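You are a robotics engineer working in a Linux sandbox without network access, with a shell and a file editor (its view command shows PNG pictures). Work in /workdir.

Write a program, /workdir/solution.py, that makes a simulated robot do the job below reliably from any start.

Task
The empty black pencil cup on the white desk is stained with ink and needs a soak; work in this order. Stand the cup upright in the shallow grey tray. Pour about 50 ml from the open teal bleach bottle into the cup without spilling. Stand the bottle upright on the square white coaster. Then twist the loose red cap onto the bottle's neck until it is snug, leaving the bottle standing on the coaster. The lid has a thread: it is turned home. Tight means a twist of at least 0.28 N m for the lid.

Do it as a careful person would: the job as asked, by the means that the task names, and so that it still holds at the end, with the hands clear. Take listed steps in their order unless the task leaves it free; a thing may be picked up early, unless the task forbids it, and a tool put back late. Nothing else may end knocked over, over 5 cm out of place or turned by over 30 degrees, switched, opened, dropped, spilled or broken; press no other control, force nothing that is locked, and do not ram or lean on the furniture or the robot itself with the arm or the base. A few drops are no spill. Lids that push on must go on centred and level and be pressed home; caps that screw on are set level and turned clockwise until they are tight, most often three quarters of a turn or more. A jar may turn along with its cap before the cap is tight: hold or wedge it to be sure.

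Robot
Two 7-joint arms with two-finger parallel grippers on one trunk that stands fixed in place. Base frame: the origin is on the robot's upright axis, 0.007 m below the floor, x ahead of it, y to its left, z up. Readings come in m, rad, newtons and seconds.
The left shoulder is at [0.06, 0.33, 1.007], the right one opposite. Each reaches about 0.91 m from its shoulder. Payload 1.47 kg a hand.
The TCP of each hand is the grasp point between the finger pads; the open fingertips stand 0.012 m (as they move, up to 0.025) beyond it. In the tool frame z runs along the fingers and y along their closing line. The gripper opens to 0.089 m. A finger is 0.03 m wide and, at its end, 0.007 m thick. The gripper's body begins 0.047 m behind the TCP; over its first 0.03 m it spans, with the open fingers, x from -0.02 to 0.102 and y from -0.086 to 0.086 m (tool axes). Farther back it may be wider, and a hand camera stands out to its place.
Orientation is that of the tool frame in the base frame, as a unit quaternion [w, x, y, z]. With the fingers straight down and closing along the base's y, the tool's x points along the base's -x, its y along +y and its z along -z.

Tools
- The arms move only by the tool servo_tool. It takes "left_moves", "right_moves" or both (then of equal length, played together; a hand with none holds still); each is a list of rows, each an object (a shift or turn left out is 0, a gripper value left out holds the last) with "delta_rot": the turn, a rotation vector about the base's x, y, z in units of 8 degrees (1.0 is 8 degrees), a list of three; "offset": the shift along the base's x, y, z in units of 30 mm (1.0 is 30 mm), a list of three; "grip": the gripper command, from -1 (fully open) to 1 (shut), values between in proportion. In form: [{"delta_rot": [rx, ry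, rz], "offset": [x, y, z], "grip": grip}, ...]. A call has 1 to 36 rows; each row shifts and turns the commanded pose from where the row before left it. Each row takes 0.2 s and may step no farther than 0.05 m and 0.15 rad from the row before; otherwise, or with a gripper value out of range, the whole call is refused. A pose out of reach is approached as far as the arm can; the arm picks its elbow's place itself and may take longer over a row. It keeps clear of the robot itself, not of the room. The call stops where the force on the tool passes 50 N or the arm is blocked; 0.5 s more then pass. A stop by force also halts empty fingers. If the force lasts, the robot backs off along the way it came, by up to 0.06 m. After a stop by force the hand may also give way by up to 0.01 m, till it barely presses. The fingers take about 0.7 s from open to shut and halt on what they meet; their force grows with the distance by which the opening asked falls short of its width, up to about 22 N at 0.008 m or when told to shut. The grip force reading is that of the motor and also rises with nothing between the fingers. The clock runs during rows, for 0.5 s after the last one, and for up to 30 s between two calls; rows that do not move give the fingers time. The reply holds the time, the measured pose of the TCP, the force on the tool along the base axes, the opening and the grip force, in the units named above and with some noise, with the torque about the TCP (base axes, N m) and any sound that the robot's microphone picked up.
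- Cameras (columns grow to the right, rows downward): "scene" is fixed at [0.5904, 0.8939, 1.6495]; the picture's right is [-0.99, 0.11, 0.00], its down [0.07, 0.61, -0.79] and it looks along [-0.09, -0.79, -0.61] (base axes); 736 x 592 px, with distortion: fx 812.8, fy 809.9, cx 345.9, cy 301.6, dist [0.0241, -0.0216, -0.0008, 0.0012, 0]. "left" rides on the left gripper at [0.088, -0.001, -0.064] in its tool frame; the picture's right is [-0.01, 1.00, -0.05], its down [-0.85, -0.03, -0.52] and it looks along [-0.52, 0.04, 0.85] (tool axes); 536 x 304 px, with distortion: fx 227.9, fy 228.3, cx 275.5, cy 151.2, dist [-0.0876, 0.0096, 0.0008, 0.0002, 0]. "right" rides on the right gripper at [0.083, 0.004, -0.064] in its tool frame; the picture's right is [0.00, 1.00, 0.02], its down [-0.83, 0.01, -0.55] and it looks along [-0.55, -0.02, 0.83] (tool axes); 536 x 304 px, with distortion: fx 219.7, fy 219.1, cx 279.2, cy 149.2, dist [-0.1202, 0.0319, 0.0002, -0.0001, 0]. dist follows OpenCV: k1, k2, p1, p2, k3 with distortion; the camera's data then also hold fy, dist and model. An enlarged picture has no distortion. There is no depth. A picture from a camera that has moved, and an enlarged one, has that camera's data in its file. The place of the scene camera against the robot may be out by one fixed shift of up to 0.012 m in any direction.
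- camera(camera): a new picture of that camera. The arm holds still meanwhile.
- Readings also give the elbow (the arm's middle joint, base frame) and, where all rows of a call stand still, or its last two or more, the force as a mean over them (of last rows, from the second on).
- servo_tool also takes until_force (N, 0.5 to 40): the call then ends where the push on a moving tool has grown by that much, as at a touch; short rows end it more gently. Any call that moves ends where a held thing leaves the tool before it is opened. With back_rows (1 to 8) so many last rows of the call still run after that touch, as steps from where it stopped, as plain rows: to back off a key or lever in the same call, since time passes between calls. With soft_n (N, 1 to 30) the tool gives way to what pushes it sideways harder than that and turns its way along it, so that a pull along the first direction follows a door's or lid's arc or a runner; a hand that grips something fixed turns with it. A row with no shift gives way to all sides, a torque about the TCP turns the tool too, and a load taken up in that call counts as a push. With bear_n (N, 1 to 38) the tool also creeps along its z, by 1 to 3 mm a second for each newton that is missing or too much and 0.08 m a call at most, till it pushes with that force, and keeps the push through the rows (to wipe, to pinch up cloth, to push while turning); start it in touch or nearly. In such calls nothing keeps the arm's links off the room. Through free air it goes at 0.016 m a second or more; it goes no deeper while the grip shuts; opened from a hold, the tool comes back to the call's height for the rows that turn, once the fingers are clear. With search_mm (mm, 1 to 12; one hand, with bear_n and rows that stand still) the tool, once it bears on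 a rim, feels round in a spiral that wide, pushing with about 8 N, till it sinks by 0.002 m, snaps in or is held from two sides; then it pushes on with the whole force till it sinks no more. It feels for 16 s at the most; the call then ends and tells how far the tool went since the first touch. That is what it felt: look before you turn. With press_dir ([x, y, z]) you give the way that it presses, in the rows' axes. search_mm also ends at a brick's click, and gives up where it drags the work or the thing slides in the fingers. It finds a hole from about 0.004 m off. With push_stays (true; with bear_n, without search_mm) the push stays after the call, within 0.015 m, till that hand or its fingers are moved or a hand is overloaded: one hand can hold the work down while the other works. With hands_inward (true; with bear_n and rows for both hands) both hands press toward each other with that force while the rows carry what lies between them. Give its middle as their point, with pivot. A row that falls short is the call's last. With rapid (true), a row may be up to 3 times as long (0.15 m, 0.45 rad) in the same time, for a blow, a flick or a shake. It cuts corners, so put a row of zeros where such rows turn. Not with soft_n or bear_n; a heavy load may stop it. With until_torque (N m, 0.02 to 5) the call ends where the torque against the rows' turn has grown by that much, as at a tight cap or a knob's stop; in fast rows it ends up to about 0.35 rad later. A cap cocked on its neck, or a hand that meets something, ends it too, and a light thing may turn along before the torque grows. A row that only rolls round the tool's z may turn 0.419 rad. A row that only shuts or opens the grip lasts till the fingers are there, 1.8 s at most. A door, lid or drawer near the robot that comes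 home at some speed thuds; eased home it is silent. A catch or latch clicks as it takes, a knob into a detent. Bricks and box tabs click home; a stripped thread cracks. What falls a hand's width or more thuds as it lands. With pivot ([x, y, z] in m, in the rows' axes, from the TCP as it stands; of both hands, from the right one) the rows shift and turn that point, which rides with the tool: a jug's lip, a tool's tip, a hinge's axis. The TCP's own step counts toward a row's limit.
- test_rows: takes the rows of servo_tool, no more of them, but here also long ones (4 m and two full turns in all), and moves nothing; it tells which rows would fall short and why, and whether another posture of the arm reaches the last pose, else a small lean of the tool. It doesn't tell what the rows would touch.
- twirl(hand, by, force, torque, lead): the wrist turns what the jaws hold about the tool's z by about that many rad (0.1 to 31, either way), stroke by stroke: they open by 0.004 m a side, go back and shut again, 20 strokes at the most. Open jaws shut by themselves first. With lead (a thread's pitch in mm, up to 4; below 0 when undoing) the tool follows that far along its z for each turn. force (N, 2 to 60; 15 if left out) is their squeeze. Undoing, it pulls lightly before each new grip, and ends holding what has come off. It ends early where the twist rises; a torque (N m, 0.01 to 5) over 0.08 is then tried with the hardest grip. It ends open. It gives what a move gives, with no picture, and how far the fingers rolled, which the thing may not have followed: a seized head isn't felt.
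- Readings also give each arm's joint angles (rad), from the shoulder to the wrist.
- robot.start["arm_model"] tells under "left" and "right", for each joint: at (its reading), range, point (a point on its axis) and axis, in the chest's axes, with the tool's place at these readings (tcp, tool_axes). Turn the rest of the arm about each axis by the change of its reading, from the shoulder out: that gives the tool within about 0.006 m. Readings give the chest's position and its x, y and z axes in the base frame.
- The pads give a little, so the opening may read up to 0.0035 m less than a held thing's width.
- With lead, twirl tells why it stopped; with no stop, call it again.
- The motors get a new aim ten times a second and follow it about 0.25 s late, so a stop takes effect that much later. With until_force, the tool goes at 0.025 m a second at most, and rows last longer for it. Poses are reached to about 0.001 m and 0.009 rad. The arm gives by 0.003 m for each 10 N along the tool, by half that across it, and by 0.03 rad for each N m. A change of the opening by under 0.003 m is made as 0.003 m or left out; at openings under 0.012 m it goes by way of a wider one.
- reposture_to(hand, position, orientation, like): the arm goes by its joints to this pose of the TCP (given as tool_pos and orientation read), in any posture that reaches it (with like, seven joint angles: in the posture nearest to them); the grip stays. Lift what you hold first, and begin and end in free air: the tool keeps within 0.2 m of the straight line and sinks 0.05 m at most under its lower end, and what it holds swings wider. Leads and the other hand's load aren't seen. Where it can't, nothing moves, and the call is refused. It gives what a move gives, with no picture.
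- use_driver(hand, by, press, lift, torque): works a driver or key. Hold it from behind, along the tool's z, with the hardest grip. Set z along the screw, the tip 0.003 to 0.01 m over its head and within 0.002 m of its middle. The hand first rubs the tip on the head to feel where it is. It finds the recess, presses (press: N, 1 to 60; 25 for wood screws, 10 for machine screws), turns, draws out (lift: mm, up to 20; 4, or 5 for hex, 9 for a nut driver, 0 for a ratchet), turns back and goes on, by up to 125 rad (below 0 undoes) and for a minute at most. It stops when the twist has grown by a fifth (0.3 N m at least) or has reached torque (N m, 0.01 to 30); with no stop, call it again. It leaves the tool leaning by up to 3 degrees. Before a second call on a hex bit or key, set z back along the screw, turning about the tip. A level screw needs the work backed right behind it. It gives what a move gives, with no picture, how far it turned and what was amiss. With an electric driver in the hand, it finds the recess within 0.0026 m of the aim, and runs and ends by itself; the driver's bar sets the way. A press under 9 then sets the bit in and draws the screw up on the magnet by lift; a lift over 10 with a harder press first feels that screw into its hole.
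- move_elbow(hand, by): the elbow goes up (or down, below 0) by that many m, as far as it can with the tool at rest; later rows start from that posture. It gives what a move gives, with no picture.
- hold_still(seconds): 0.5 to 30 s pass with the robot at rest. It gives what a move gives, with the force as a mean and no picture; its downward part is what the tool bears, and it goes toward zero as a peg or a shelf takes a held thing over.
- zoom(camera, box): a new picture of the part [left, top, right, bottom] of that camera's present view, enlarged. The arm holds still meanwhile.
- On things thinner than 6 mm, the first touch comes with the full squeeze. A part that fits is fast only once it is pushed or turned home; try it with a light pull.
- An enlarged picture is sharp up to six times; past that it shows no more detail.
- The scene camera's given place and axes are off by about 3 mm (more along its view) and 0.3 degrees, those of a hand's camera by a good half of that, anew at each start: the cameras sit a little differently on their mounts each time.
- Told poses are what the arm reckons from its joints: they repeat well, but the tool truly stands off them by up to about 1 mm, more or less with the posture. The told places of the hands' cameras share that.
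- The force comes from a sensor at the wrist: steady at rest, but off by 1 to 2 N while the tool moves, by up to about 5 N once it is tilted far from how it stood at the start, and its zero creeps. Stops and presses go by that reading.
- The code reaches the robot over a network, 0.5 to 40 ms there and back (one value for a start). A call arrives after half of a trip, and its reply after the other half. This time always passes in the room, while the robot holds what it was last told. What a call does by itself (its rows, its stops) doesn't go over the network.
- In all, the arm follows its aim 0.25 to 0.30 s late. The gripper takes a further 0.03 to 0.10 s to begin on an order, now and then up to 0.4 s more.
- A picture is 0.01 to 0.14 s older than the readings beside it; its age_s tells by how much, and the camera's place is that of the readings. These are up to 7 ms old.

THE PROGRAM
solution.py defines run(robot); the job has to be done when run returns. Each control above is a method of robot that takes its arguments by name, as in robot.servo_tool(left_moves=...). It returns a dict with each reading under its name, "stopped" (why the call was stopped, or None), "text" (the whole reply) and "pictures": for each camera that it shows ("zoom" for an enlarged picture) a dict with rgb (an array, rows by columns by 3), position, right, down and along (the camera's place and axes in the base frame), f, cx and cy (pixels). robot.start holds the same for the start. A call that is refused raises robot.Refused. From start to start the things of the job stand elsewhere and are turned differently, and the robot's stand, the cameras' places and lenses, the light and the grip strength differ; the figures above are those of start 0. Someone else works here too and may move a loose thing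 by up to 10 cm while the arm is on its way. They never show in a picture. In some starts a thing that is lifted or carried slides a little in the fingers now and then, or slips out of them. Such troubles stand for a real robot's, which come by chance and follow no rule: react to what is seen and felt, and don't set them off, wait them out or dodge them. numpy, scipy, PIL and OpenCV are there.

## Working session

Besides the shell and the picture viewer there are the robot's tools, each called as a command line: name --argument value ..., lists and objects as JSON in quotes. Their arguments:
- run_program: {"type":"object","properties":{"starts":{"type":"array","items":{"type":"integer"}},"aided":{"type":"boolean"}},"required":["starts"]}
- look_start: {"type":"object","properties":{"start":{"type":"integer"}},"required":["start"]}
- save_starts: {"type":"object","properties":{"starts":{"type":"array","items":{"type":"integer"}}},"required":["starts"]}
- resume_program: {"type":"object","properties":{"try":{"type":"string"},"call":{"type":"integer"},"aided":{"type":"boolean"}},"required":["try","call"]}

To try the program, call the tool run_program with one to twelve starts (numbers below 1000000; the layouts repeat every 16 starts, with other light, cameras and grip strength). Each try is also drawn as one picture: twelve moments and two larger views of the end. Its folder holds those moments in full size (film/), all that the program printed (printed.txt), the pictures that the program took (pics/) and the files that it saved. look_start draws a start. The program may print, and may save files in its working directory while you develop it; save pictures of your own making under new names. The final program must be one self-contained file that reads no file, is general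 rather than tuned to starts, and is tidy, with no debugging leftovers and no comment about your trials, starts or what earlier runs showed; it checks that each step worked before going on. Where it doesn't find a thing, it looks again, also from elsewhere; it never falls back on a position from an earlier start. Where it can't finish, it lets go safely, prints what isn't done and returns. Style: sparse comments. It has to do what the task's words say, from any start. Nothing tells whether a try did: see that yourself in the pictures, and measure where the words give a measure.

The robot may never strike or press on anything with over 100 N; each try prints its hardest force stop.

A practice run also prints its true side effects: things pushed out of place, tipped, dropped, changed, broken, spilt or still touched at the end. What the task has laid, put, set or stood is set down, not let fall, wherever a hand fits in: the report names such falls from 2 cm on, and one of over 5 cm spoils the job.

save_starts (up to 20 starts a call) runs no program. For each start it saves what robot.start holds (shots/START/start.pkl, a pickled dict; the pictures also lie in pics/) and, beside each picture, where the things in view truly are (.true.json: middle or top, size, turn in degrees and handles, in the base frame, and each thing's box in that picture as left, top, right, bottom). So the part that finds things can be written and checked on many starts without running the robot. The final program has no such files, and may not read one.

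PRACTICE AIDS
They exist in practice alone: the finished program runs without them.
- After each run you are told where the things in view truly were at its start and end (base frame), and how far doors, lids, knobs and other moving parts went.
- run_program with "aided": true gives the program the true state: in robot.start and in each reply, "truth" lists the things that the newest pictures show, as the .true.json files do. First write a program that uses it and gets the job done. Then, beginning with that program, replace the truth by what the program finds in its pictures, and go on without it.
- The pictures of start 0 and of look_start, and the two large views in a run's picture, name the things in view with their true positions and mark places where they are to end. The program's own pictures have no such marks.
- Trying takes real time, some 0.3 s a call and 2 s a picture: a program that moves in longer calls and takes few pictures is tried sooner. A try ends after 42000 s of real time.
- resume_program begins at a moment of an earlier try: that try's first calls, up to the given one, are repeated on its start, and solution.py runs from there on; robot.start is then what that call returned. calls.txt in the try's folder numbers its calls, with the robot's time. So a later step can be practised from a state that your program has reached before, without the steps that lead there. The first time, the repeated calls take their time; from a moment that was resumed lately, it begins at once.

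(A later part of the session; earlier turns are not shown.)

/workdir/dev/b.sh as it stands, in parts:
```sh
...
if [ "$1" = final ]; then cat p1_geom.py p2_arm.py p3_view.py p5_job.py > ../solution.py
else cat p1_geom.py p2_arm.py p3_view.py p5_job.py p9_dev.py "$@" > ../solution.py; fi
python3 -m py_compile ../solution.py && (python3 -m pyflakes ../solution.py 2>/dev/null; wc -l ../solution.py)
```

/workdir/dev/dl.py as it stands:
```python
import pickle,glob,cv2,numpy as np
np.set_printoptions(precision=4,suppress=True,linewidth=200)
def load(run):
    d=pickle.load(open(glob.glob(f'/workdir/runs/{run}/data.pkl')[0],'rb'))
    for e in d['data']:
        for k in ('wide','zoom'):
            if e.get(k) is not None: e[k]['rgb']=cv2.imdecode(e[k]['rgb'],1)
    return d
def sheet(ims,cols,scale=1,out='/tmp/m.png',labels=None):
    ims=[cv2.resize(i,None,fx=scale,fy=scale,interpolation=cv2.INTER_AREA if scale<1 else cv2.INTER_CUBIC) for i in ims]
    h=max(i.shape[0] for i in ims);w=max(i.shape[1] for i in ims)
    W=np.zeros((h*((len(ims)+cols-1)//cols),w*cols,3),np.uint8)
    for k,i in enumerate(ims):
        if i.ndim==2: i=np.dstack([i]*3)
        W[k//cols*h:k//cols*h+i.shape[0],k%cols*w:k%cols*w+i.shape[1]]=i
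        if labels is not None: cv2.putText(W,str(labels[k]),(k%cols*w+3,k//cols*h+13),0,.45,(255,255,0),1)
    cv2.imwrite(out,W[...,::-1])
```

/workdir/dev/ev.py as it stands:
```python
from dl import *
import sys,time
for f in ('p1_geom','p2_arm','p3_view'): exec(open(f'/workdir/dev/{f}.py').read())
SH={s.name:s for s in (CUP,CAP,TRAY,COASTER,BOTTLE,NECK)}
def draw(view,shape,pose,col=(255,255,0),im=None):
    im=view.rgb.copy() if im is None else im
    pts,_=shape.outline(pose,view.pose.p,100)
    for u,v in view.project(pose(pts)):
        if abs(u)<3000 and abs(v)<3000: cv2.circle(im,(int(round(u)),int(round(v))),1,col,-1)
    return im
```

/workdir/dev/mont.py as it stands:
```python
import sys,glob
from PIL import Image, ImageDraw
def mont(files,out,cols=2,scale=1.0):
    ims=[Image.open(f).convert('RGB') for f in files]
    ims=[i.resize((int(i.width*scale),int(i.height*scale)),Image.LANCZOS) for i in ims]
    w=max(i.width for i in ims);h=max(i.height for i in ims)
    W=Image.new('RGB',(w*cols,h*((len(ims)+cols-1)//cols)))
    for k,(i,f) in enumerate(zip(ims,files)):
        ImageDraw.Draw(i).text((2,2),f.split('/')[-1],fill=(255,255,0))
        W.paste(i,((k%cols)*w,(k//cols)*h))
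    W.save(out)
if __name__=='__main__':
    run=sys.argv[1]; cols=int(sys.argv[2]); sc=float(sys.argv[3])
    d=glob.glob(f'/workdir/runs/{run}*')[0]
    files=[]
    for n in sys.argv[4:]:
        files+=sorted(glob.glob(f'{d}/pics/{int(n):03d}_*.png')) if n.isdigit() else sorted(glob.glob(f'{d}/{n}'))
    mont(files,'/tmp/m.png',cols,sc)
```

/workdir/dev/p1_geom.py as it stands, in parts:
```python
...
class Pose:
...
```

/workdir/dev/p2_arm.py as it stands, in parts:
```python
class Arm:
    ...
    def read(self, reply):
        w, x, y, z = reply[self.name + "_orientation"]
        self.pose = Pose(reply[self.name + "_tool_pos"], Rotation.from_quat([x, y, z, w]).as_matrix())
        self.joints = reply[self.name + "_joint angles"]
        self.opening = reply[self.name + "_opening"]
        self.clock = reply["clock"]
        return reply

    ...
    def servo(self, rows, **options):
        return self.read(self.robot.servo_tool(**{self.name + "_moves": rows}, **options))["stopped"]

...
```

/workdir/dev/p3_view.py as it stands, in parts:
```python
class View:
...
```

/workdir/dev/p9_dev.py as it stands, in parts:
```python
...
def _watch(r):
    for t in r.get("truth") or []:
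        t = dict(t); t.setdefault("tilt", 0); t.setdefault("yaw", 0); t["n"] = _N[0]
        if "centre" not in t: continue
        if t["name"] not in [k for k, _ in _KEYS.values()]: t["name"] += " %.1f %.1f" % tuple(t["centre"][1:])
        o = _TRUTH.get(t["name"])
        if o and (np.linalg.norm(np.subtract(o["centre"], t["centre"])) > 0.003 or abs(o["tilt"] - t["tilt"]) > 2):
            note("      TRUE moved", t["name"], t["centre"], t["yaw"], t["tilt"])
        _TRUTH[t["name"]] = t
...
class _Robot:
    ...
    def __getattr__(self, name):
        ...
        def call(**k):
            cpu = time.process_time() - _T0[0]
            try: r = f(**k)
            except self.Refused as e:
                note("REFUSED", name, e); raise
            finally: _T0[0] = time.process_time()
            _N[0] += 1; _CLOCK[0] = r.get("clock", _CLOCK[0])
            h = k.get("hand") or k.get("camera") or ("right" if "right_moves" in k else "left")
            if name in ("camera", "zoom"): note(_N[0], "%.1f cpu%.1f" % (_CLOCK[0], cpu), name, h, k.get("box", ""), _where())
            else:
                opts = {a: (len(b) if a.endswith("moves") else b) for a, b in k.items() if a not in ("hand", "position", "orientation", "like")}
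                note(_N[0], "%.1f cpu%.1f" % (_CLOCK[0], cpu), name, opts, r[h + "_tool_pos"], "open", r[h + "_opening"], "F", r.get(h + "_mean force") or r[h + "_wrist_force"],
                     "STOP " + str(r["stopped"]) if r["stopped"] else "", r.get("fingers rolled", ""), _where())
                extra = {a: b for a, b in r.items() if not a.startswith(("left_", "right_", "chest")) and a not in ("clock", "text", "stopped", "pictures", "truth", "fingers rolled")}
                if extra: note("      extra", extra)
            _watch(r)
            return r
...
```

```bash
cd /workdir/dev && python3 - <<'EOF'
s=open('p9_dev.py').read()
s=s.replace('''t["name"] += " %.1f %.1f" % tuple(t["centre"][1:])''','''t["name"] += str(t["size"])''')
s=s.replace('''("left_", "right_", "chest")''','''("left", "right", "chest", "stopped")''')
s=s.replace('''str(r["stopped"]) if''','''str(r["stopped"])[:110] if''')
open('p9_dev.py','w').write(s)
EOF
cd /workdir/runs/018_start3 && grep -v -e "extra" -e "moved book" log.txt | awk '/^64 /{p=1} p' | sed -e 's/servo_tool//' -e 's/_moves//' -e 's/cpu0.0 //' | cut -c1-170 | head -230
```

```text
64 76.2 hold_still {'seconds': 0.5} [0.6005, -0.0727, 0.8776] open 0.0887 F [-0.51, -0.08, -0.73]   pour>take_bottle
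65 77.8  {'left': 1} [0.6005, -0.0728, 0.8775] open 0.0673 F [-0.81, -0.31, -0.55]   pour>take_bottle
66 79.1  {'left': 4} [0.6003, -0.0732, 0.9026] open 0.0673 F [-0.1, -0.1, -4.1]   pour>take_bottle
      TRUE moved bleach bottle [0.606, -0.074, 0.9] 168.0 0
67 80.1 hold_still {'seconds': 0.5} [0.6004, -0.0731, 0.9024] open 0.0673 F [-0.19, -0.06, -4.02]   pour>take_bottle
68 81.7  {'right': 5} [0.5713, -0.2251, 1.1378] open 0.07 F [0.4, -0.2, 0.1]   pour>watch
69 81.7 zoom right [102, 94, 225, 183] pour>check_load
    fit#43 bottle share 0.60 [ 0.605  -0.0743  0.7664] yaw -13 tilt 0.5 d [ 1.9  0.9 -0.7] ERR [-0.2  0.7 -2.1] yaw -1 tilt 0.5/0
    fit#44 bottle share 0.60 [ 0.6049 -0.0744  0.7663] yaw -13 tilt 0.6 d [ 1.9  0.9 -0.9] ERR [-0.2  0.6 -2.2] yaw -1 tilt 0.6/0
    fit#45 bottle share 0.58 [ 0.6049 -0.0743  0.7663] yaw -13 tilt 0.6 d [ 1.9  0.8 -0.8] ERR [-0.2  0.6 -2.2] yaw -1 tilt 0.6/0
70 84.1 cpu0.1  {'right': 8} [0.5111, 0.0406, 1.1017] open 0.07 F [0.5, -0.3, -0.1]   pour>inspect_cup
71 84.1 zoom right [232, 114, 289, 179] pour>inspect_cup>confirm>look
    fit#46 cup share 0.63 [0.6431 0.1474 0.7463] yaw 6 tilt 0.0 d [-2.2 -0.5  0.1] ERR [-0.9  0.4 -1.2] yaw -0 tilt 0.0/0
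72 84.1 cpu0.1 zoom right [235, 118, 285, 163] pour>inspect_cup
    fit#47 cup share 0.39 [0.6439 0.1471 0.7462] yaw 6 tilt 0.0 d [ 0.7 -0.3  0. ] ERR [-0.1  0.1 -1.3] yaw -0 tilt 0.0/0
PRINT Setback: the cup's rim cannot be made out.
73 85.2 hold_still {'seconds': 0.5} [0.6006, -0.0729, 0.9027] open 0.0673 F [-0.28, -0.02, -4.01]   recover
74 86.2 hold_still {'seconds': 0.5} [0.6006, -0.0729, 0.9027] open 0.0673 F [-0.28, -0.01, -4.01]   recover
75 89.1  {'right': 8} [0.5729, -0.2244, 1.1373] open 0.07 F [0.0, -0.2, -0.1]   pour>watch
76 89.1 zoom right [101, 93, 225, 183] pour>check_load
    fit#48 bottle share 0.59 [ 0.6049 -0.0741  0.766 ] yaw -13 tilt 0.6 d [-0.2  0.  -0.7] ERR [-0.2  0.9 -2.5] yaw -1 tilt 0.6/0
    fit#49 bottle share 0.59 [ 0.6049 -0.0741  0.766 ] yaw -13 tilt 0.6 d [-0.2  0.  -0.7] ERR [-0.2  0.9 -2.5] yaw -1 tilt 0.6/0
    fit#50 bottle share 0.59 [ 0.6049 -0.0741  0.766 ] yaw -13 tilt 0.6 d [-0.2  0.  -0.7] ERR [-0.2  0.9 -2.5] yaw -1 tilt 0.6/0
77 91.4 cpu0.1  {'right': 8} [0.509, 0.039, 1.1012] open 0.07 F [0.4, -0.7, -0.1]   pour>inspect_cup
78 91.4 zoom right [232, 114, 289, 179] pour>inspect_cup>confirm>look
    fit#51 cup share 0.61 [0.6441 0.1469 0.7463] yaw 4 tilt 0.0 d [ 1.  -0.5  0.1] ERR [ 0.1 -0.1 -1.2] yaw 0 tilt 0.0/0
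79 91.4 cpu0.1 zoom right [236, 117, 286, 162] pour>inspect_cup
    fit#52 cup share 0.37 [0.644  0.1475 0.7462] yaw 4 tilt 0.0 d [-0.1  0.6  0. ] ERR [-0.   0.5 -1.3] yaw 0 tilt 0.0/0
PRINT Setback: the cup's rim cannot be made out.
80 92.5 hold_still {'seconds': 0.5} [0.6006, -0.0728, 0.9027] open 0.0673 F [-0.4, 0.19, -4.06]   recover
81 93.5 hold_still {'seconds': 0.5} [0.6006, -0.0728, 0.9027] open 0.0673 F [-0.41, 0.21, -4.07]   recover
82 95.6  {'right': 8} [0.5721, -0.2254, 1.1362] open 0.07 F [-0.8, -0.3, -0.1]   pour>watch
83 95.6 zoom right [99, 93, 223, 183] pour>check_load
    fit#53 bottle share 0.60 [ 0.605 -0.075  0.765] yaw -13 tilt 0.7 d [-0.1 -0.6 -1. ] ERR [-0.3  0.5 -3.5] yaw -1 tilt 0.7/0
    fit#54 bottle share 0.60 [ 0.605 -0.075  0.765] yaw -13 tilt 0.7 d [-0.1 -0.6 -1. ] ERR [-0.3  0.5 -3.5] yaw -1 tilt 0.7/0
    fit#55 bottle share 0.58 [ 0.605  -0.075   0.7653] yaw -13 tilt 0.7 d [-0.1 -0.6 -0.7] ERR [-0.3  0.4 -3.3] yaw -1 tilt 0.7/0
84 98.6 cpu0.1  {'right': 8} [0.5099, 0.0388, 1.1024] open 0.07 F [0.2, -0.1, 0.0]   pour>inspect_cup
85 98.6 zoom right [232, 114, 290, 179] pour>inspect_cup>confirm>look
    fit#56 cup share 0.62 [0.6437 0.147  0.7463] yaw 5 tilt 0.0 d [-0.4  0.1  0.1] ERR [-0.3 -0.  -1.2] yaw -0 tilt 0.0/0
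86 98.6 cpu0.1 zoom right [236, 118, 285, 163] pour>inspect_cup
    fit#57 cup share 0.41 [0.6443 0.1469 0.7462] yaw 5 tilt 0.0 d [ 0.7 -0.   0. ] ERR [ 0.3 -0.1 -1.3] yaw -0 tilt 0.0/0
    level None raw None shine -2.78 -2.64 tilt 0.00 poured 0.0
87 100.1 cpu0.1  {'left': 4} [0.6188, -0.0235, 0.9047] open 0.0673 F [-0.4, 0.2, -4.1]   pour>tip
      TRUE moved bleach bottle [0.624, -0.024, 0.902] 173.0 0
88 103.6  {'left': 15} [0.622, 0.0113, 0.8604] open 0.0673 F [-0.4, -0.2, -3.4]   pour>tip
      TRUE moved bleach bottle [0.627, 0.009, 0.859] 173.0 72
89 103.6 zoom right [258, 123, 402, 278] pour>check_load
    fit#58 bottle share 0.42 [ 0.6068 -0.1165  0.8197] yaw -8 tilt 73.2 d [-1.5  3.  -0.4] ERR [-1.9 -1.  -1.3] yaw -1 tilt 73.2/72
    fit#59 bottle share 0.42 [ 0.6068 -0.1165  0.8197] yaw -8 tilt 73.2 d [-1.5  3.  -0.4] ERR [-1.9 -1.  -1.3] yaw -1 tilt 73.2/72
    fit#60 bottle share 0.42 [ 0.6068 -0.1165  0.8197] yaw -8 tilt 73.2 d [-1.5  3.  -0.4] ERR [-1.9 -1.  -1.3] yaw -1 tilt 73.2/72
90 105.9 cpu0.1  {'left': 8} [0.6203, 0.0089, 0.8676] open 0.0673 F [-0.3, 0.2, -3.7]   pour>trickle>tip
      TRUE moved bleach bottle [0.626, 0.006, 0.866] 173.0 87
91 106.9 hold_still {'seconds': 0.5} [0.6203, 0.0087, 0.8677] open 0.0673 F [-0.29, 0.13, -3.74]   pour>trickle
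92 106.9 zoom right [232, 114, 290, 166] pour>trickle
    level None raw None shine -2.78 -1.65 tilt 86.83 poured 0.0
    fit#61 cup share 0.35 [0.6445 0.1466 0.7462] yaw 5 tilt 0.0 d [ 0.2 -0.3  0. ] ERR [ 0.5 -0.4 -1.3] yaw -0 tilt 0.0/0
    fit#62 neck share 0.71 [ 0.605  -0.1238  0.8609] yaw -8 tilt 87.8 d [0.1 1.4 0.1] ERR [-2.6  0.3 -1.1] yaw -0 tilt 87.8/87
93 107.7 cpu0.1  {'left': 1} [0.6195, 0.008, 0.8677] open 0.0673 F [-0.4, 0.1, -3.7]   pour>trickle>tip
94 108.7 hold_still {'seconds': 0.5} [0.6197, 0.0081, 0.8676] open 0.0673 F [-0.36, 0.18, -3.75]   pour>trickle
95 108.7 zoom right [232, 114, 290, 166] pour>trickle
    level None raw None shine -2.78 -1.76 tilt 86.85 poured 0.0
    fit#63 cup share 0.37 [0.6445 0.1467 0.7462] yaw 5 tilt 0.0 d [ 0.2 -0.2  0. ] ERR [ 0.5 -0.3 -1.3] yaw -0 tilt 0.0/0
    fit#64 neck share 0.70 [ 0.6031 -0.1242  0.8611] yaw -9 tilt 87.9 d [0.2 1.5 0.1] ERR [-2.1  0.7 -0.2] yaw 0 tilt 87.9/87
96 109.9 cpu0.1  {'left': 1} [0.6206, 0.0078, 0.8682] open 0.0673 F [-0.5, -0.2, -3.9]   pour>trickle>tip
97 110.9 hold_still {'seconds': 0.5} [0.6205, 0.0078, 0.8683] open 0.0673 F [-0.46, -0.14, -3.97]   pour>trickle
98 110.9 zoom right [232, 114, 290, 166] pour>trickle
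    level None raw None shine -2.78 -1.82 tilt 87.13 poured 0.0
    fit#65 cup share 0.39 [0.6445 0.1467 0.7462] yaw 5 tilt 0.0 d [ 0.2 -0.2  0. ] ERR [ 0.5 -0.3 -1.3] yaw -0 tilt 0.0/0
    fit#66 neck share 0.73 [ 0.6052 -0.1248  0.8623] yaw -8 tilt 88.2 d [0.1 1.4 0.1] ERR [-2.4  0.3 -0.5] yaw -0 tilt 88.2/87
99 111.7 cpu0.1  {'left': 1} [0.6192, 0.0086, 0.8686] open 0.0673 F [-0.6, 0.1, -3.8]   pour>trickle>tip
100 112.7 hold_still {'seconds': 0.5} [0.6199, 0.0082, 0.8678] open 0.0673 F [-0.42, 0.08, -3.77]   pour>trickle
101 112.7 zoom right [232, 114, 290, 166] pour>trickle
    level None raw None shine -2.78 -1.89 tilt 87.53 poured 0.0
    fit#67 cup share 0.39 [0.6445 0.1467 0.7462] yaw 5 tilt 0.0 d [ 0.2 -0.2  0. ] ERR [ 0.5 -0.3 -1.3] yaw -0 tilt 0.0/0
    fit#68 neck share 0.74 [ 0.6036 -0.1242  0.8625] yaw -9 tilt 88.5 d [0.4 1.5 0.1] ERR [-1.8  0.8 -1. ] yaw 0 tilt 88.5/87
102 113.5 cpu0.1  {'left': 1} [0.6199, 0.0082, 0.8691] open 0.0673 F [-0.5, 0.1, -3.9]   pour>trickle>tip
103 114.5 hold_still {'seconds': 0.5} [0.6199, 0.0081, 0.869] open 0.0673 F [-0.42, -0.07, -3.82]   pour>trickle
104 114.5 zoom right [232, 114, 290, 166] pour>trickle
    level None raw None shine -2.79 -1.88 tilt 87.29 poured 0.0
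    fit#69 cup share 0.37 [0.6445 0.1467 0.7462] yaw 5 tilt 0.0 d [ 0.2 -0.2  0. ] ERR [ 0.5 -0.3 -1.3] yaw -0 tilt 0.0/0
    fit#70 neck share 0.71 [ 0.6048 -0.1247  0.8635] yaw -8 tilt 88.4 d [0.3 1.3 0.1] ERR [-1.8  0.5 -0.8] yaw 0 tilt 88.4/87
105 115.4 cpu0.1  {'left': 1} [0.6199, 0.0082, 0.8691] open 0.0673 F [-0.3, 0.0, -3.7]   pour>trickle>tip
106 116.4 hold_still {'seconds': 0.5} [0.6198, 0.0083, 0.869] open 0.0673 F [-0.48, 0.05, -3.79]   pour>trickle
107 116.4 zoom right [232, 114, 290, 166] pour>trickle
    level None raw None shine -2.78 -1.91 tilt 87.86 poured 0.0
    fit#71 cup share 0.38 [0.6445 0.1467 0.7462] yaw 5 tilt 0.0 d [ 0.2 -0.3  0. ] ERR [ 0.5 -0.3 -1.3] yaw -0 tilt 0.0/0
    fit#72 neck share 0.74 [ 0.6038 -0.1239  0.8649] yaw -9 tilt 88.9 d [0.5 1.8 0.1] ERR [-1.7  0.2 -0.7] yaw 0 tilt 88.9/88
108 117.2 cpu0.1  {'left': 1} [0.6206, 0.009, 0.8694] open 0.0673 F [-0.5, 0.0, -3.6]   pour>trickle>tip
109 118.2 hold_still {'seconds': 0.5} [0.6206, 0.009, 0.8694] open 0.0673 F [-0.45, -0.04, -3.66]   pour>trickle
110 118.2 zoom right [232, 114, 290, 166] pour>trickle
    level None raw None shine -2.78 -1.94 tilt 88.12 poured 12.7
    fit#73 cup share 0.38 [0.6445 0.1467 0.7462] yaw 5 tilt 0.0 d [ 0.2 -0.2  0. ] ERR [ 0.5 -0.3 -1.3] yaw -0 tilt 0.0/0
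    fit#74 neck share 0.75 [ 0.6054 -0.1233  0.8658] yaw -8 tilt 89.2 d [0.2 1.8 0.1] ERR [-2.1  0.9 -0.3] yaw 0 tilt 89.2/88
111 119.0 cpu0.1  {'left': 1} [0.62, 0.0083, 0.8697] open 0.0673 F [-0.4, 0.0, -3.7]   pour>trickle>tip
112 120.0 hold_still {'seconds': 0.5} [0.6199, 0.008, 0.8699] open 0.0673 F [-0.52, 0.01, -3.71]   pour>trickle
113 120.0 zoom right [232, 114, 290, 166] pour>trickle
    level None raw None shine -2.78 -1.99 tilt 88.15 poured 16.3
    fit#75 cup share 0.36 [0.6445 0.1467 0.7462] yaw 5 tilt 0.0 d [ 0.2 -0.2  0. ] ERR [ 0.5 -0.3 -1.3] yaw -0 tilt 0.0/0
    fit#76 neck share 0.77 [ 0.6036 -0.124   0.8664] yaw -9 tilt 89.2 d [0.3 2.  0.1] ERR [-1.8  1.  -0.8] yaw 0 tilt 89.2/88
114 120.9 cpu0.1  {'left': 1} [0.6205, 0.0087, 0.8702] open 0.0673 F [-0.5, -0.1, -3.6]   pour>trickle>tip
115 121.9 hold_still {'seconds': 0.5} [0.6205, 0.0087, 0.8704] open 0.0673 F [-0.46, 0.0, -3.61]   pour>trickle
116 121.9 zoom right [232, 114, 290, 166] pour>trickle
    level None raw None shine -2.79 -2.01 tilt 88.29 poured 20.0
    fit#77 cup share 0.37 [0.6445 0.1467 0.7462] yaw 5 tilt 0.0 d [ 0.2 -0.2  0. ] ERR [ 0.5 -0.3 -1.3] yaw -0 tilt 0.0/0
    fit#78 neck share 0.75 [ 0.6055 -0.1236  0.8672] yaw -8 tilt 89.4 d [0.3 1.8 0.1] ERR [-2.2  0.6 -0.3] yaw -0 tilt 89.4/88
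117 122.9 cpu0.1  {'left': 1} [0.6203, 0.0085, 0.8698] open 0.0673 F [-0.3, 0.0, -3.8]   pour>trickle>tip
118 123.9 hold_still {'seconds': 0.5} [0.6203, 0.0085, 0.8701] open 0.0673 F [-0.45, -0.03, -3.9]   pour>trickle
119 123.9 zoom right [232, 114, 290, 166] pour>trickle
    level None raw None shine -2.80 -2.03 tilt 88.50 poured 26.0
    fit#79 cup share 0.37 [0.6445 0.1467 0.7462] yaw 5 tilt 0.0 d [ 0.2 -0.2  0. ] ERR [ 0.5 -0.3 -1.3] yaw -0 tilt 0.0/0
    fit#80 neck share 0.77 [ 0.604  -0.1238  0.8671] yaw -9 tilt 89.5 d [0.3 1.6 0. ] ERR [-2.4  0.2 -0.6] yaw -0 tilt 89.5/88
120 124.7 cpu0.1  {'left': 1} [0.6201, 0.008, 0.8705] open 0.0673 F [-0.5, 0.1, -3.8]   pour>trickle>tip
121 125.7 hold_still {'seconds': 0.5} [0.6202, 0.0082, 0.8702] open 0.0673 F [-0.45, 0.05, -3.72]   pour>trickle
122 125.7 zoom right [232, 114, 290, 166] pour>trickle
    level None raw None shine -2.51 -0.95 tilt 89.00 poured 18.0
    fit#81 cup share 0.36 [0.6445 0.1467 0.7462] yaw 5 tilt 0.0 d [ 0.2 -0.2  0. ] ERR [ 0.5 -0.3 -1.3] yaw -0 tilt 0.0/0
    fit#82 neck share 0.78 [ 0.6051 -0.1238  0.8687] yaw -8 tilt 90.1 d [0.4 2.1 0. ] ERR [-2.4  0.4 -0.5] yaw 0 tilt 90.1/89
123 126.5 cpu0.1  {'left': 1} [0.6199, 0.0093, 0.8713] open 0.0673 F [-0.6, -0.2, -4.0]   pour>trickle>tip
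124 127.5 hold_still {'seconds': 0.5} [0.6198, 0.0092, 0.8712] open 0.0673 F [-0.61, -0.08, -3.95]   pour>trickle
125 127.5 zoom right [232, 114, 290, 166] pour>trickle
    level None raw None shine -2.00 -1.08 tilt 89.08 poured 17.7
    fit#83 cup share 0.37 [0.6445 0.1466 0.7462] yaw 5 tilt 0.0 d [ 0.2 -0.3  0. ] ERR [ 0.5 -0.4 -1.3] yaw -0 tilt 0.0/0
    fit#84 neck share 0.78 [ 0.6034 -0.1226  0.8699] yaw -9 tilt 90.2 d [0.2 2.2 0. ] ERR [-2.   1.4 -0.5] yaw 0 tilt 90.2/89
126 128.4 cpu0.1  {'left': 1} [0.6206, 0.0087, 0.8711] open 0.0673 F [-0.6, 0.2, -3.9]   pour>trickle>tip
127 129.4 hold_still {'seconds': 0.5} [0.6206, 0.0085, 0.8714] open 0.0673 F [-0.55, 0.22, -3.87]   pour>trickle
128 129.4 zoom right [232, 114, 290, 166] pour>trickle
    level None raw None shine -1.96 -0.96 tilt 89.23 poured 6.3
    fit#85 cup share 0.39 [0.6445 0.1467 0.7462] yaw 5 tilt 0.0 d [ 0.2 -0.2  0. ] ERR [ 0.5 -0.3 -1.3] yaw -0 tilt 0.0/0
    fit#86 neck share 0.82 [ 0.6053 -0.1234  0.8704] yaw -8 tilt 90.3 d [0.1 2.2 0. ] ERR [-2.2  0.7 -0.3] yaw 0 tilt 90.3/89
129 130.2 cpu0.1  {'left': 1} [0.6204, 0.0086, 0.8716] open 0.0673 F [-0.3, 0.2, -4.0]   pour>trickle>tip
130 131.2 hold_still {'seconds': 0.5} [0.6204, 0.0086, 0.8714] open 0.0673 F [-0.33, 0.06, -4.03]   pour>trickle
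131 131.2 zoom right [232, 114, 290, 166] pour>trickle
    level None raw 0.9313251421559777 shine -2.09 -1.62 tilt 89.49 poured 7.3
    fit#87 cup share 0.38 [0.6445 0.1467 0.7462] yaw 5 tilt 0.0 d [ 0.2 -0.2  0. ] ERR [ 0.5 -0.3 -1.3] yaw -0 tilt 0.0/0
    fit#88 neck share 0.75 [ 0.604  -0.1234  0.8712] yaw -9 tilt 90.6 d [0.2 2.  0. ] ERR [-2.4  0.6 -0.3] yaw -0 tilt 90.6/90
132 132.0 cpu0.1  {'left': 1} [0.6204, 0.0087, 0.8726] open 0.0673 F [-0.4, -0.1, -3.8]   pour>trickle>tip
133 133.0 hold_still {'seconds': 0.5} [0.62, 0.0086, 0.8721] open 0.0673 F [-0.47, -0.3, -3.79]   pour>trickle
134 133.0 zoom right [232, 114, 290, 166] pour>trickle
    level None raw None shine -2.21 -0.93 tilt 89.58 poured -3.0
    fit#89 cup share 0.38 [0.6445 0.1466 0.7462] yaw 5 tilt 0.0 d [ 0.2 -0.3  0. ] ERR [ 0.5 -0.4 -1.3] yaw -0 tilt 0.0/0
    fit#90 neck share 0.85 [ 0.6045 -0.1234  0.8724] yaw -8 tilt 90.9 d [0.1 2.1 0. ] ERR [-1.9  0.8 -0.6] yaw -0 tilt 90.9/90
135 133.8 cpu0.1  {'left': 1} [0.6199, 0.0086, 0.8723] open 0.0673 F [-0.3, -0.3, -3.7]   pour>trickle>tip
136 134.8 hold_still {'seconds': 0.5} [0.6199, 0.0085, 0.8723] open 0.0673 F [-0.42, -0.31, -3.69]   pour>trickle
137 134.8 zoom right [232, 114, 290, 166] pour>trickle
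    level None raw None shine -2.21 -1.43 tilt 89.78 poured 2.3
    fit#91 cup share 0.38 [0.6445 0.1467 0.7462] yaw 5 tilt 0.0 d [ 0.1 -0.3  0. ] ERR [ 0.5 -0.3 -1.3] yaw -0 tilt 0.0/0
    fit#92 neck share 0.79 [ 0.6044 -0.1236  0.8726] yaw -8 tilt 90.9 d [0.1 2.  0. ] ERR [-2.   0.6 -0.4] yaw -0 tilt 90.9/90
138 135.6 cpu0.1  {'left': 1} [0.6202, 0.0089, 0.8729] open 0.0673 F [-0.6, -0.2, -4.0]   pour>trickle>tip
139 136.6 hold_still {'seconds': 0.5} [0.6207, 0.0096, 0.873] open 0.0673 F [-0.37, -0.12, -3.97]   pour>trickle
140 136.6 zoom right [232, 114, 290, 166] pour>trickle
    level None raw None shine -2.47 -0.90 tilt 90.38 poured 8.3
    fit#93 cup share 0.39 [0.6445 0.1467 0.7462] yaw 5 tilt 0.0 d [ 0.2 -0.3  0. ] ERR [ 0.5 -0.3 -1.3] yaw -0 tilt 0.0/0
    fit#94 neck share 0.74 [ 0.6045 -0.1225  0.8747] yaw -9 tilt 91.5 d [ 0.3  1.9 -0. ] ERR [-2.   0.5 -0.6] yaw 0 tilt 91.5/90
141 137.5 cpu0.1  {'left': 1} [0.62, 0.0088, 0.8722] open 0.0673 F [-0.6, 0.0, -3.8]   pour>trickle>tip
142 138.5 hold_still {'seconds': 0.5} [0.6201, 0.0089, 0.8723] open 0.0673 F [-0.56, -0.13, -3.89]   pour>trickle
143 138.5 zoom right [232, 114, 290, 166] pour>trickle
    level None raw None shine -2.11 -0.85 tilt 90.22 poured 10.3
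    fit#95 cup share 0.39 [0.6445 0.1467 0.7462] yaw 5 tilt 0.0 d [ 0.2 -0.3  0. ] ERR [ 0.5 -0.3 -1.3] yaw -0 tilt 0.0/0
    fit#96 neck share 0.83 [ 0.6036 -0.1227  0.8736] yaw -9 tilt 91.3 d [ 0.1  2.4 -0. ] ERR [-1.8  1.3 -1.4] yaw 0 tilt 91.3/90
144 139.3 cpu0.1  {'left': 1} [0.62, 0.0085, 0.8741] open 0.0673 F [-0.5, 0.1, -3.7]   pour>trickle>tip
145 140.3 hold_still {'seconds': 0.5} [0.62, 0.0087, 0.8737] open 0.0673 F [-0.64, 0.19, -3.81]   pour>trickle
146 140.3 zoom right [232, 114, 290, 166] pour>trickle
    level None raw None shine -2.04 -0.80 tilt 90.52 poured 7.0
    fit#97 cup share 0.39 [0.6444 0.1468 0.7462] yaw 5 tilt 0.0 d [ 0.  -0.2  0. ] ERR [ 0.4 -0.2 -1.3] yaw -0 tilt 0.0/0
    fit#98 neck share 0.92 [ 0.6048 -0.1223  0.8755] yaw -8 tilt 91.5 d [ 0.2  3.2 -0. ] ERR [-1.8  1.9 -1. ] yaw 0 tilt 91.5/91
147 141.1 cpu0.1  {'left': 1} [0.6209, 0.0098, 0.873] open 0.0673 F [-0.4, 0.0, -3.6]   pour>trickle>tip
148 142.1 hold_still {'seconds': 0.5} [0.6208, 0.0097, 0.8732] open 0.0673 F [-0.52, 0.03, -3.66]   pour>trickle
149 142.1 zoom right [232, 114, 290, 166] pour>trickle
    level 8.4 raw 8.381926279409486 shine -1.10 -0.86 tilt 90.98 poured 3.0
    fit#99 cup share 0.37 [0.6442 0.1469 0.7462] yaw 5 tilt 0.0 d [-0.1 -0.   0. ] ERR [ 0.2 -0.1 -1.3] yaw -0 tilt 0.0/0
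    fit#100 neck share 0.92 [ 0.6054 -0.1218  0.8763] yaw -8 tilt 92.1 d [ 0.   2.6 -0. ] ERR [-2.2  1.3 -0.4] yaw 0 tilt 92.1/91
150 142.9 cpu0.1  {'left': 1} [0.6197, 0.0098, 0.8748] open 0.0673 F [-0.6, 0.1, -3.4]   pour>trickle>tip
151 143.9 hold_still {'seconds': 0.5} [0.6199, 0.0094, 0.8744] open 0.0673 F [-0.56, 0.05, -3.56]   pour>trickle
152 143.9 zoom right [232, 114, 290, 166] pour>trickle
    level 29.8 raw 29.802404549013325 shine -1.10 -1.03 tilt 90.75 poured 8.4
    fit#101 cup share 0.34 [0.6441 0.1469 0.7462] yaw 5 tilt 0.0 d [-0.2  0.   0. ] ERR [ 0.1 -0.1 -1.3] yaw -0 tilt 0.0/0
    fit#102 neck share 0.89 [ 0.6036 -0.1219  0.877 ] yaw -9 tilt 91.8 d [ 0.2  2.7 -0. ] ERR [-1.9  1.1 -0.3] yaw -0 tilt 91.8/91
153 144.7 cpu0.1  {'left': 1} [0.6199, 0.0097, 0.8736] open 0.0673 F [-0.5, 0.1, -3.3]   pour>trickle>tip
154 145.7 hold_still {'seconds': 0.5} [0.6199, 0.0097, 0.8737] open 0.0673 F [-0.65, 0.08, -3.44]   pour>trickle
155 145.7 zoom right [232, 114, 290, 166] pour>trickle
    level 38.2 raw 38.18433082842352 shine -1.07 -0.84 tilt 91.38 poured 25.4
156 150.9  {'left': 19} [0.618, -0.0265, 0.9025] open 0.0673 F [-0.9, 0.0, -3.7]   pour>tip
      TRUE moved bleach bottle [0.624, -0.027, 0.9] 173.0 1
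157 151.6  {'right': 1} [0.5095, 0.0396, 1.1035] open 0.07 F [0.2, -0.2, -0.2]   pour>inspect_cup
158 151.6 zoom right [232, 114, 290, 179] pour>inspect_cup>confirm>look
    fit#103 cup share 0.61 [0.6437 0.1467 0.7463] yaw 7 tilt 0.0 d [ 0.  -0.3  0.1] ERR [-0.3 -0.3 -1.2] yaw -0 tilt 0.0/0
159 151.6 cpu0.1 zoom right [237, 118, 286, 163] pour>inspect_cup
    fit#104 cup share 0.39 [0.6441 0.1469 0.7462] yaw 7 tilt 0.0 d [0.4 0.2 0. ] ERR [ 0.1 -0.1 -1.3] yaw -0 tilt 0.0/0
PRINT Setback: the cup's rim cannot be made out.
160 152.8 hold_still {'seconds': 0.5} [0.6181, -0.026, 0.9025] open 0.0673 F [-0.47, -0.04, -3.53]   recover
161 153.8 hold_still {'seconds': 0.5} [0.6181, -0.026, 0.9025] open 0.0673 F [-0.44, -0.07, -3.5]   recover
162 156.9  {'right': 9} [0.5736, -0.2654, 1.1361] open 0.07 F [0.0, -0.3, 0.1]   pour>watch
163 156.9 zoom right [20, 84, 186, 173] pour>check_load
    fit#105 bottle share 0.64 [ 0.6236 -0.026   0.7645] yaw -8 tilt 0.9 d [ 2.9  0.8 -3. ] ERR [ 0.4  2.9 -4.1] yaw -1 tilt 0.9/1
    fit#106 bottle share 0.64 [ 0.6236 -0.026   0.7645] yaw -8 tilt 0.9 d [ 2.9  0.8 -3. ] ERR [ 0.4  2.9 -4.1] yaw -1 tilt 0.9/1
    fit#107 bottle share 0.64 [ 0.6236 -0.026   0.7645] yaw -7 tilt 0.9 d [ 2.9  0.8 -3. ] ERR [ 0.4  2.8 -4.1] yaw -0 tilt 0.9/1
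164 160.1 cpu0.2  {'right': 9} [0.5087, 0.0388, 1.1026] open 0.07 F [0.3, -0.1, -0.1]   pour>inspect_cup
165 160.1 zoom right [232, 114, 290, 179] pour>inspect_cup>confirm>look
    fit#108 cup share 0.63 [0.6437 0.1469 0.7463] yaw 9 tilt 0.0 d [-0.   0.2  0.1] ERR [-0.3 -0.1 -1.2] yaw 0 tilt 0.0/0
166 160.1 cpu0.1 zoom right [236, 118, 286, 163] pour>inspect_cup
    fit#109 cup share 0.40 [0.6441 0.1468 0.7462] yaw 9 tilt 0.0 d [ 0.4 -0.   0. ] ERR [ 0.1 -0.2 -1.3] yaw 0 tilt 0.0/0
    level 37.3 raw 37.25300568626683 shine -1.13 -1.11 tilt 0.49 poured 38.1
167 161.2 cpu0.1  {'left': 1} [0.6174, -0.0249, 0.9056] open 0.0673 F [-0.7, 0.2, -3.4]   pour>tip
      TRUE moved bleach bottle [0.623, -0.026, 0.903] 173.0 0
168 164.9  {'left': 16} [0.6207, 0.0117, 0.8632] open 0.0673 F [-0.6, 0.1, -3.5]   pour>tip
      TRUE moved bleach bottle [0.626, 0.009, 0.862] 173.0 75
169 164.9 zoom right [258, 123, 404, 279] pour>check_load
    fit#110 bottle share 0.47 [ 0.6074 -0.117   0.825 ] yaw -8 tilt 75.3 d [-0.6  3.5 -0.4] ERR [-0.5 -0.1 -3.6] yaw -1 tilt 75.3/75
    fit#111 bottle share 0.47 [ 0.6074 -0.117   0.825 ] yaw -8 tilt 75.3 d [-0.6  3.5 -0.4] ERR [-0.5 -0.1 -3.6] yaw -1 tilt 75.3/75
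    fit#112 bottle share 0.47 [ 0.6074 -0.117   0.825 ] yaw -8 tilt 75.3 d [-0.6  3.5 -0.4] ERR [-0.5 -0.1 -3.6] yaw -1 tilt 75.3/75
170 167.2 cpu0.1  {'left': 8} [0.6185, 0.0079, 0.8726] open 0.0673 F [-0.5, 0.2, -3.6]   pour>trickle>tip
      TRUE moved bleach bottle [0.624, 0.005, 0.872] 173.0 90
171 168.2 hold_still {'seconds': 0.5} [0.6188, 0.0082, 0.8727] open 0.0673 F [-0.51, 0.12, -3.51]   pour>trickle
172 168.2 zoom right [232, 115, 290, 166] pour>trickle
    level 41.0 raw 40.97830625489358 shine -1.13 -1.10 tilt 89.77 poured 37.3
    fit#113 cup share 0.38 [0.6442 0.1472 0.7462] yaw 9 tilt 0.0 d [0.1 0.3 0. ] ERR [ 0.2  0.2 -1.3] yaw 0 tilt 0.0/0
    fit#114 neck share 0.82 [ 0.6046 -0.1231  0.8697] yaw -8 tilt 90.5 d [-0.7  2.8  0. ] ERR [-1.2  2.1 -3.3] yaw -0 tilt 90.5/90
173 169.0 cpu0.1  {'left': 1} [0.6197, 0.0088, 0.8742] open 0.0673 F [-0.4, 0.0, -3.5]   pour>trickle>tip
174 170.0 hold_still {'seconds': 0.5} [0.6196, 0.0087, 0.874] open 0.0673 F [-0.49, 0.03, -3.34]   pour>trickle
175 170.0 zoom right [232, 115, 290, 166] pour>trickle
    level 41.9 raw 41.90963139705027 shine -1.14 -1.11 tilt 89.77 poured 41.0
    fit#115 cup share 0.36 [0.6439 0.1472 0.7462] yaw 9 tilt 0.0 d [-0.1  0.4  0. ] ERR [-0.1  0.2 -1.3] yaw 0 tilt 0.0/0
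    fit#116 neck share 0.95 [ 0.6053 -0.1216  0.871 ] yaw -8 tilt 90.5 d [-0.8  3.9  0. ] ERR [-1.5  2.6 -3. ] yaw -0 tilt 90.5/90
176 170.8 cpu0.1  {'left': 1} [0.6186, 0.008, 0.8735] open 0.0673 F [-0.5, 0.0, -3.2]   pour>trickle>tip
177 171.8 hold_still {'seconds': 0.5} [0.6187, 0.0081, 0.8736] open 0.0673 F [-0.5, -0.06, -3.24]   pour>trickle
178 171.8 zoom right [232, 115, 290, 166] pour>trickle
    level 41.0 raw 40.97830625489358 shine -1.13 -1.10 tilt 89.77 poured 42.3
    fit#117 cup share 0.36 [0.6439 0.1473 0.7462] yaw 9 tilt 0.0 d [-0.2  0.4  0. ] ERR [-0.1  0.3 -1.3] yaw 0 tilt 0.0/0
    fit#118 neck share 0.84 [ 0.6045 -0.1226  0.8706] yaw -8 tilt 90.5 d [-0.7  3.5  0. ] ERR [-1.3  2.6 -2.4] yaw -0 tilt 90.5/90
179 172.7 cpu0.1  {'left': 1} [0.6196, 0.0091, 0.8737] open 0.0673 F [-0.6, 0.2, -3.5]   pour>trickle>tip
```

```bash
cd /workdir/runs/018_start3 && grep -v -e "extra" -e "moved book" -e "fit#" log.txt | awk '/^179 /{p=1} p' | sed -e 's/servo_tool//' -e 's/_moves//' -e 's/cpu0.0 //' | cut -c1-150 | head -60; cd /workdir/dev; python3 mont.py 018_start3 5 .5 86 92 119 122 125 131 140 146 149 152 155 159 166 172 178 184 187 194 201
```

```text
179 172.7 cpu0.1  {'left': 1} [0.6196, 0.0091, 0.8737] open 0.0673 F [-0.6, 0.2, -3.5]   pour>trickle>tip
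180 173.7 hold_still {'seconds': 0.5} [0.6195, 0.009, 0.8737] open 0.0673 F [-0.62, 0.06, -3.4]   pour>trickle
181 173.7 zoom right [232, 115, 290, 166] pour>trickle
    level 45.6 raw 45.634931965677026 shine -1.16 -1.12 tilt 90.11 poured 43.1
182 174.5 cpu0.1  {'left': 1} [0.6195, 0.009, 0.8737] open 0.0673 F [-0.6, 0.1, -3.4]   pour>trickle>tip
183 175.5 hold_still {'seconds': 0.5} [0.6195, 0.009, 0.8737] open 0.0673 F [-0.58, 0.07, -3.38]   pour>trickle
184 175.5 zoom right [232, 115, 290, 166] pour>trickle
    level 42.8 raw 42.840956539206964 shine -1.14 -1.11 tilt 90.11 poured 44.7
185 176.3 cpu0.1  {'left': 1} [0.6188, 0.0083, 0.8755] open 0.0673 F [-0.5, -0.1, -3.5]   pour>trickle>tip
186 177.3 hold_still {'seconds': 0.5} [0.6187, 0.0083, 0.8752] open 0.0673 F [-0.48, -0.07, -3.46]   pour>trickle
187 177.3 zoom right [232, 115, 290, 166] pour>trickle
    level 45.6 raw 45.634931965677026 shine -1.14 -1.12 tilt 90.79 poured 45.0
188 178.2 cpu0.1  {'left': 1} [0.6187, 0.0098, 0.8745] open 0.0673 F [-0.6, 0.1, -3.4]   pour>trickle>tip
189 179.2 hold_still {'seconds': 0.5} [0.6186, 0.0097, 0.8745] open 0.0673 F [-0.6, 0.23, -3.38]   pour>trickle
190 179.2 zoom right [232, 115, 290, 166] pour>trickle
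    level 47.5 raw 47.497582249990415 shine -1.14 -1.04 tilt 90.99 poured 46.5
191 184.4  {'left': 19} [0.6175, -0.0273, 0.9024] open 0.0673 F [-0.4, 0.1, -3.1]   pour>tip
      TRUE moved bleach bottle [0.623, -0.028, 0.899] 173.0 0
192 185.1  {'right': 1} [0.5096, 0.0399, 1.1032] open 0.07 F [0.1, -0.4, -0.3]   pour>inspect_cup
193 185.1 zoom right [233, 115, 291, 180] pour>inspect_cup>confirm>look
194 185.1 cpu0.1 zoom right [238, 119, 287, 164] pour>inspect_cup
PRINT Setback: the cup's rim cannot be made out.
195 186.2 hold_still {'seconds': 0.5} [0.6172, -0.0274, 0.9025] open 0.0673 F [-0.57, 0.18, -3.08]   recover
196 187.2 hold_still {'seconds': 0.5} [0.6172, -0.0274, 0.9024] open 0.0673 F [-0.58, 0.18, -3.04]   recover
197 190.5  {'right': 10} [0.5748, -0.2669, 1.1367] open 0.07 F [-0.1, 0.0, 0.0]   pour>watch
198 190.5 zoom right [18, 85, 184, 174] pour>check_load
199 193.8 cpu0.2  {'right': 9} [0.5095, 0.0379, 1.1023] open 0.07 F [0.2, -0.4, -0.2]   pour>inspect_cup
200 193.8 zoom right [232, 114, 289, 178] pour>inspect_cup>confirm>look
201 193.8 cpu0.1 zoom right [236, 117, 285, 162] pour>inspect_cup
PRINT Setback: the cup's rim cannot be made out.
202 194.9 hold_still {'seconds': 0.5} [0.6172, -0.0274, 0.9025] open 0.0673 F [-0.3, 0.31, -3.18]   recover
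203 195.9 hold_still {'seconds': 0.5} [0.6171, -0.0275, 0.9024] open 0.0673 F [-0.3, 0.3, -3.18]   recover
204 197.2  {'left': 3} [0.6006, -0.073, 0.9025] open 0.0673 F [-0.3, 0.1, -3.2]   let_go
      TRUE moved bleach bottle [0.606, -0.074, 0.899] 168.0 0
205 199.9  {'left': 12, 'until_force': 3.5} [0.6011, -0.0729, 0.8773] open 0.0673 F [-0.1, -0.1, -0.8] STOP stopped in row 11 (left hand): the force o
      TRUE moved bleach bottle [0.607, -0.074, 0.875] 168.0 0
206 200.8  {'left': 1} [0.6002, -0.0724, 0.8775] open 0.0887 F [-0.21, 0.23, -0.23]   let_go
207 202.6  {'left': 6} [0.5122, -0.0534, 0.8775] open 0.0887 F [0.0, 0.0, -0.5]   let_go
PRINT Not done: pour 50 ml into the cup; stand the bottle on the coaster; twist the cap tight.
```

View /tmp/m.png

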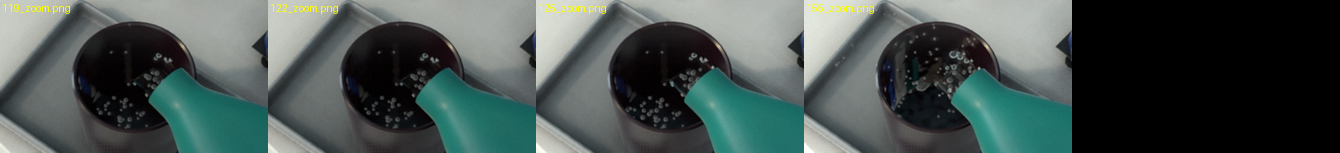

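```bash
cd /workdir/runs/018_start3 && ls pics/*.png | tr '\n' ' ' | sed 's/pics\///g; s/.png//g'; echo; grep -n -c "" calls.txt; sed -n '60,75p' calls.txt
```

```text
000_left 000_right 000_scene 002_right 003_zoom 006_zoom 007_zoom 009_zoom 011_right 012_zoom 015_left 016_zoom 021_zoom 023_zoom 027_zoom 031_zoom 032_zoom 034_zoom 035_zoom 041_zoom 042_zoom 043_right 044_zoom 047_zoom 050_zoom 054_zoom 061_zoom 066_zoom 069_zoom 071_zoom 075_zoom 082_zoom 084_zoom 085_zoom 090_zoom 093_zoom 094_zoom 098_zoom 101_zoom 102_zoom 105_zoom 109_zoom 112_zoom 115_zoom 119_zoom 122_zoom 125_zoom 129_zoom 132_zoom 135_zoom 138_zoom 142_zoom 145_zoom 148_zoom 151_zoom 155_zoom 158_zoom 161_zoom 164_zoom 168_zoom 171_zoom 174_zoom 177_zoom 181_zoom 182_zoom 186_zoom 189_zoom 190_zoom 193_zoom 196_zoom 200_zoom 203_zoom 206_zoom 209_zoom 212_zoom 216_zoom 219_zoom 220_zoom 225_zoom 227_zoom 228_zoom 
207
60 69.2 s zoom
61 70.0 s servo_tool
62 75.1 s servo_tool
63 75.1 s zoom
64 76.2 s hold_still
65 77.8 s servo_tool
66 79.1 s servo_tool
67 80.1 s hold_still
68 81.7 s servo_tool
69 81.7 s zoom
70 84.1 s servo_tool
71 84.1 s zoom
72 84.1 s zoom
73 85.2 s hold_still
74 86.2 s hold_still
75 89.1 s servo_tool
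```

```bash
cd /workdir/dev && cat > rp.py <<'EOF'
"""replay helpers: pic(run, call), fits(run); CLI: rp.py RUN cols scale call... | f<fit#>..."""
from ev import *
import json,os
def rdir(run): return sorted(glob.glob(f'/workdir/runs/{run}')+glob.glob(f'/workdir/runs/*_start{run}'))[-1]
def picmap(run):
    d=rdir(run); calls=[int(l.split()[0]) for l in open(d+'/calls.txt') if l.split()[3] in ('camera','zoom')]
    files=sorted((f for f in glob.glob(d+'/pics/*.png') if not os.path.basename(f).startswith('000')),key=lambda f:int(os.path.basename(f).split('_')[0]))
    calls=calls[len(calls)-len(files):]
    return dict(zip(calls,files))
def pic(run,n):
    f=picmap(run)[n]; j=json.load(open(f[:-4]+'.json')); j['rgb']=cv2.imread(f)[...,::-1].copy(); return j
def fits(run): return pickle.load(open(rdir(run)+'/fits.pkl','rb'))
if __name__=='__main__':
    ims=[];lab=[]; run=None
    for a in sys.argv[3:]:
        if ':' in a: run,a=a.split(':')
        if a[0]=='f':
            f=fits(run)[int(a[1:])]; V=View(pic(run,f['n'])); sh=globals()[f['shape']]
            ims.append(draw(V,sh,Pose(*f['got']),im=draw(V,sh,Pose(*f['guess']),(0,160,255)))); lab.append(f"{run} {a} n{f['n']} {f['share']:.2f}")
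        elif a[0]=='m': ims.append(cv2.imread(sorted(glob.glob(rdir(run)+'/film/*'))[int(a[1:])])[...,::-1].copy()); lab.append(f'{run} {a}')
        else: ims.append(pic(run,int(a))['rgb']); lab.append(f'{run} {a}')
    sheet(ims,int(sys.argv[1]),float(sys.argv[2]),labels=lab)
EOF
python3 rp.py 4 .68 3:86 92 122 131 146 149 152 155 159 166 172 178 184 190 194 201
```

```text
(no output)
```

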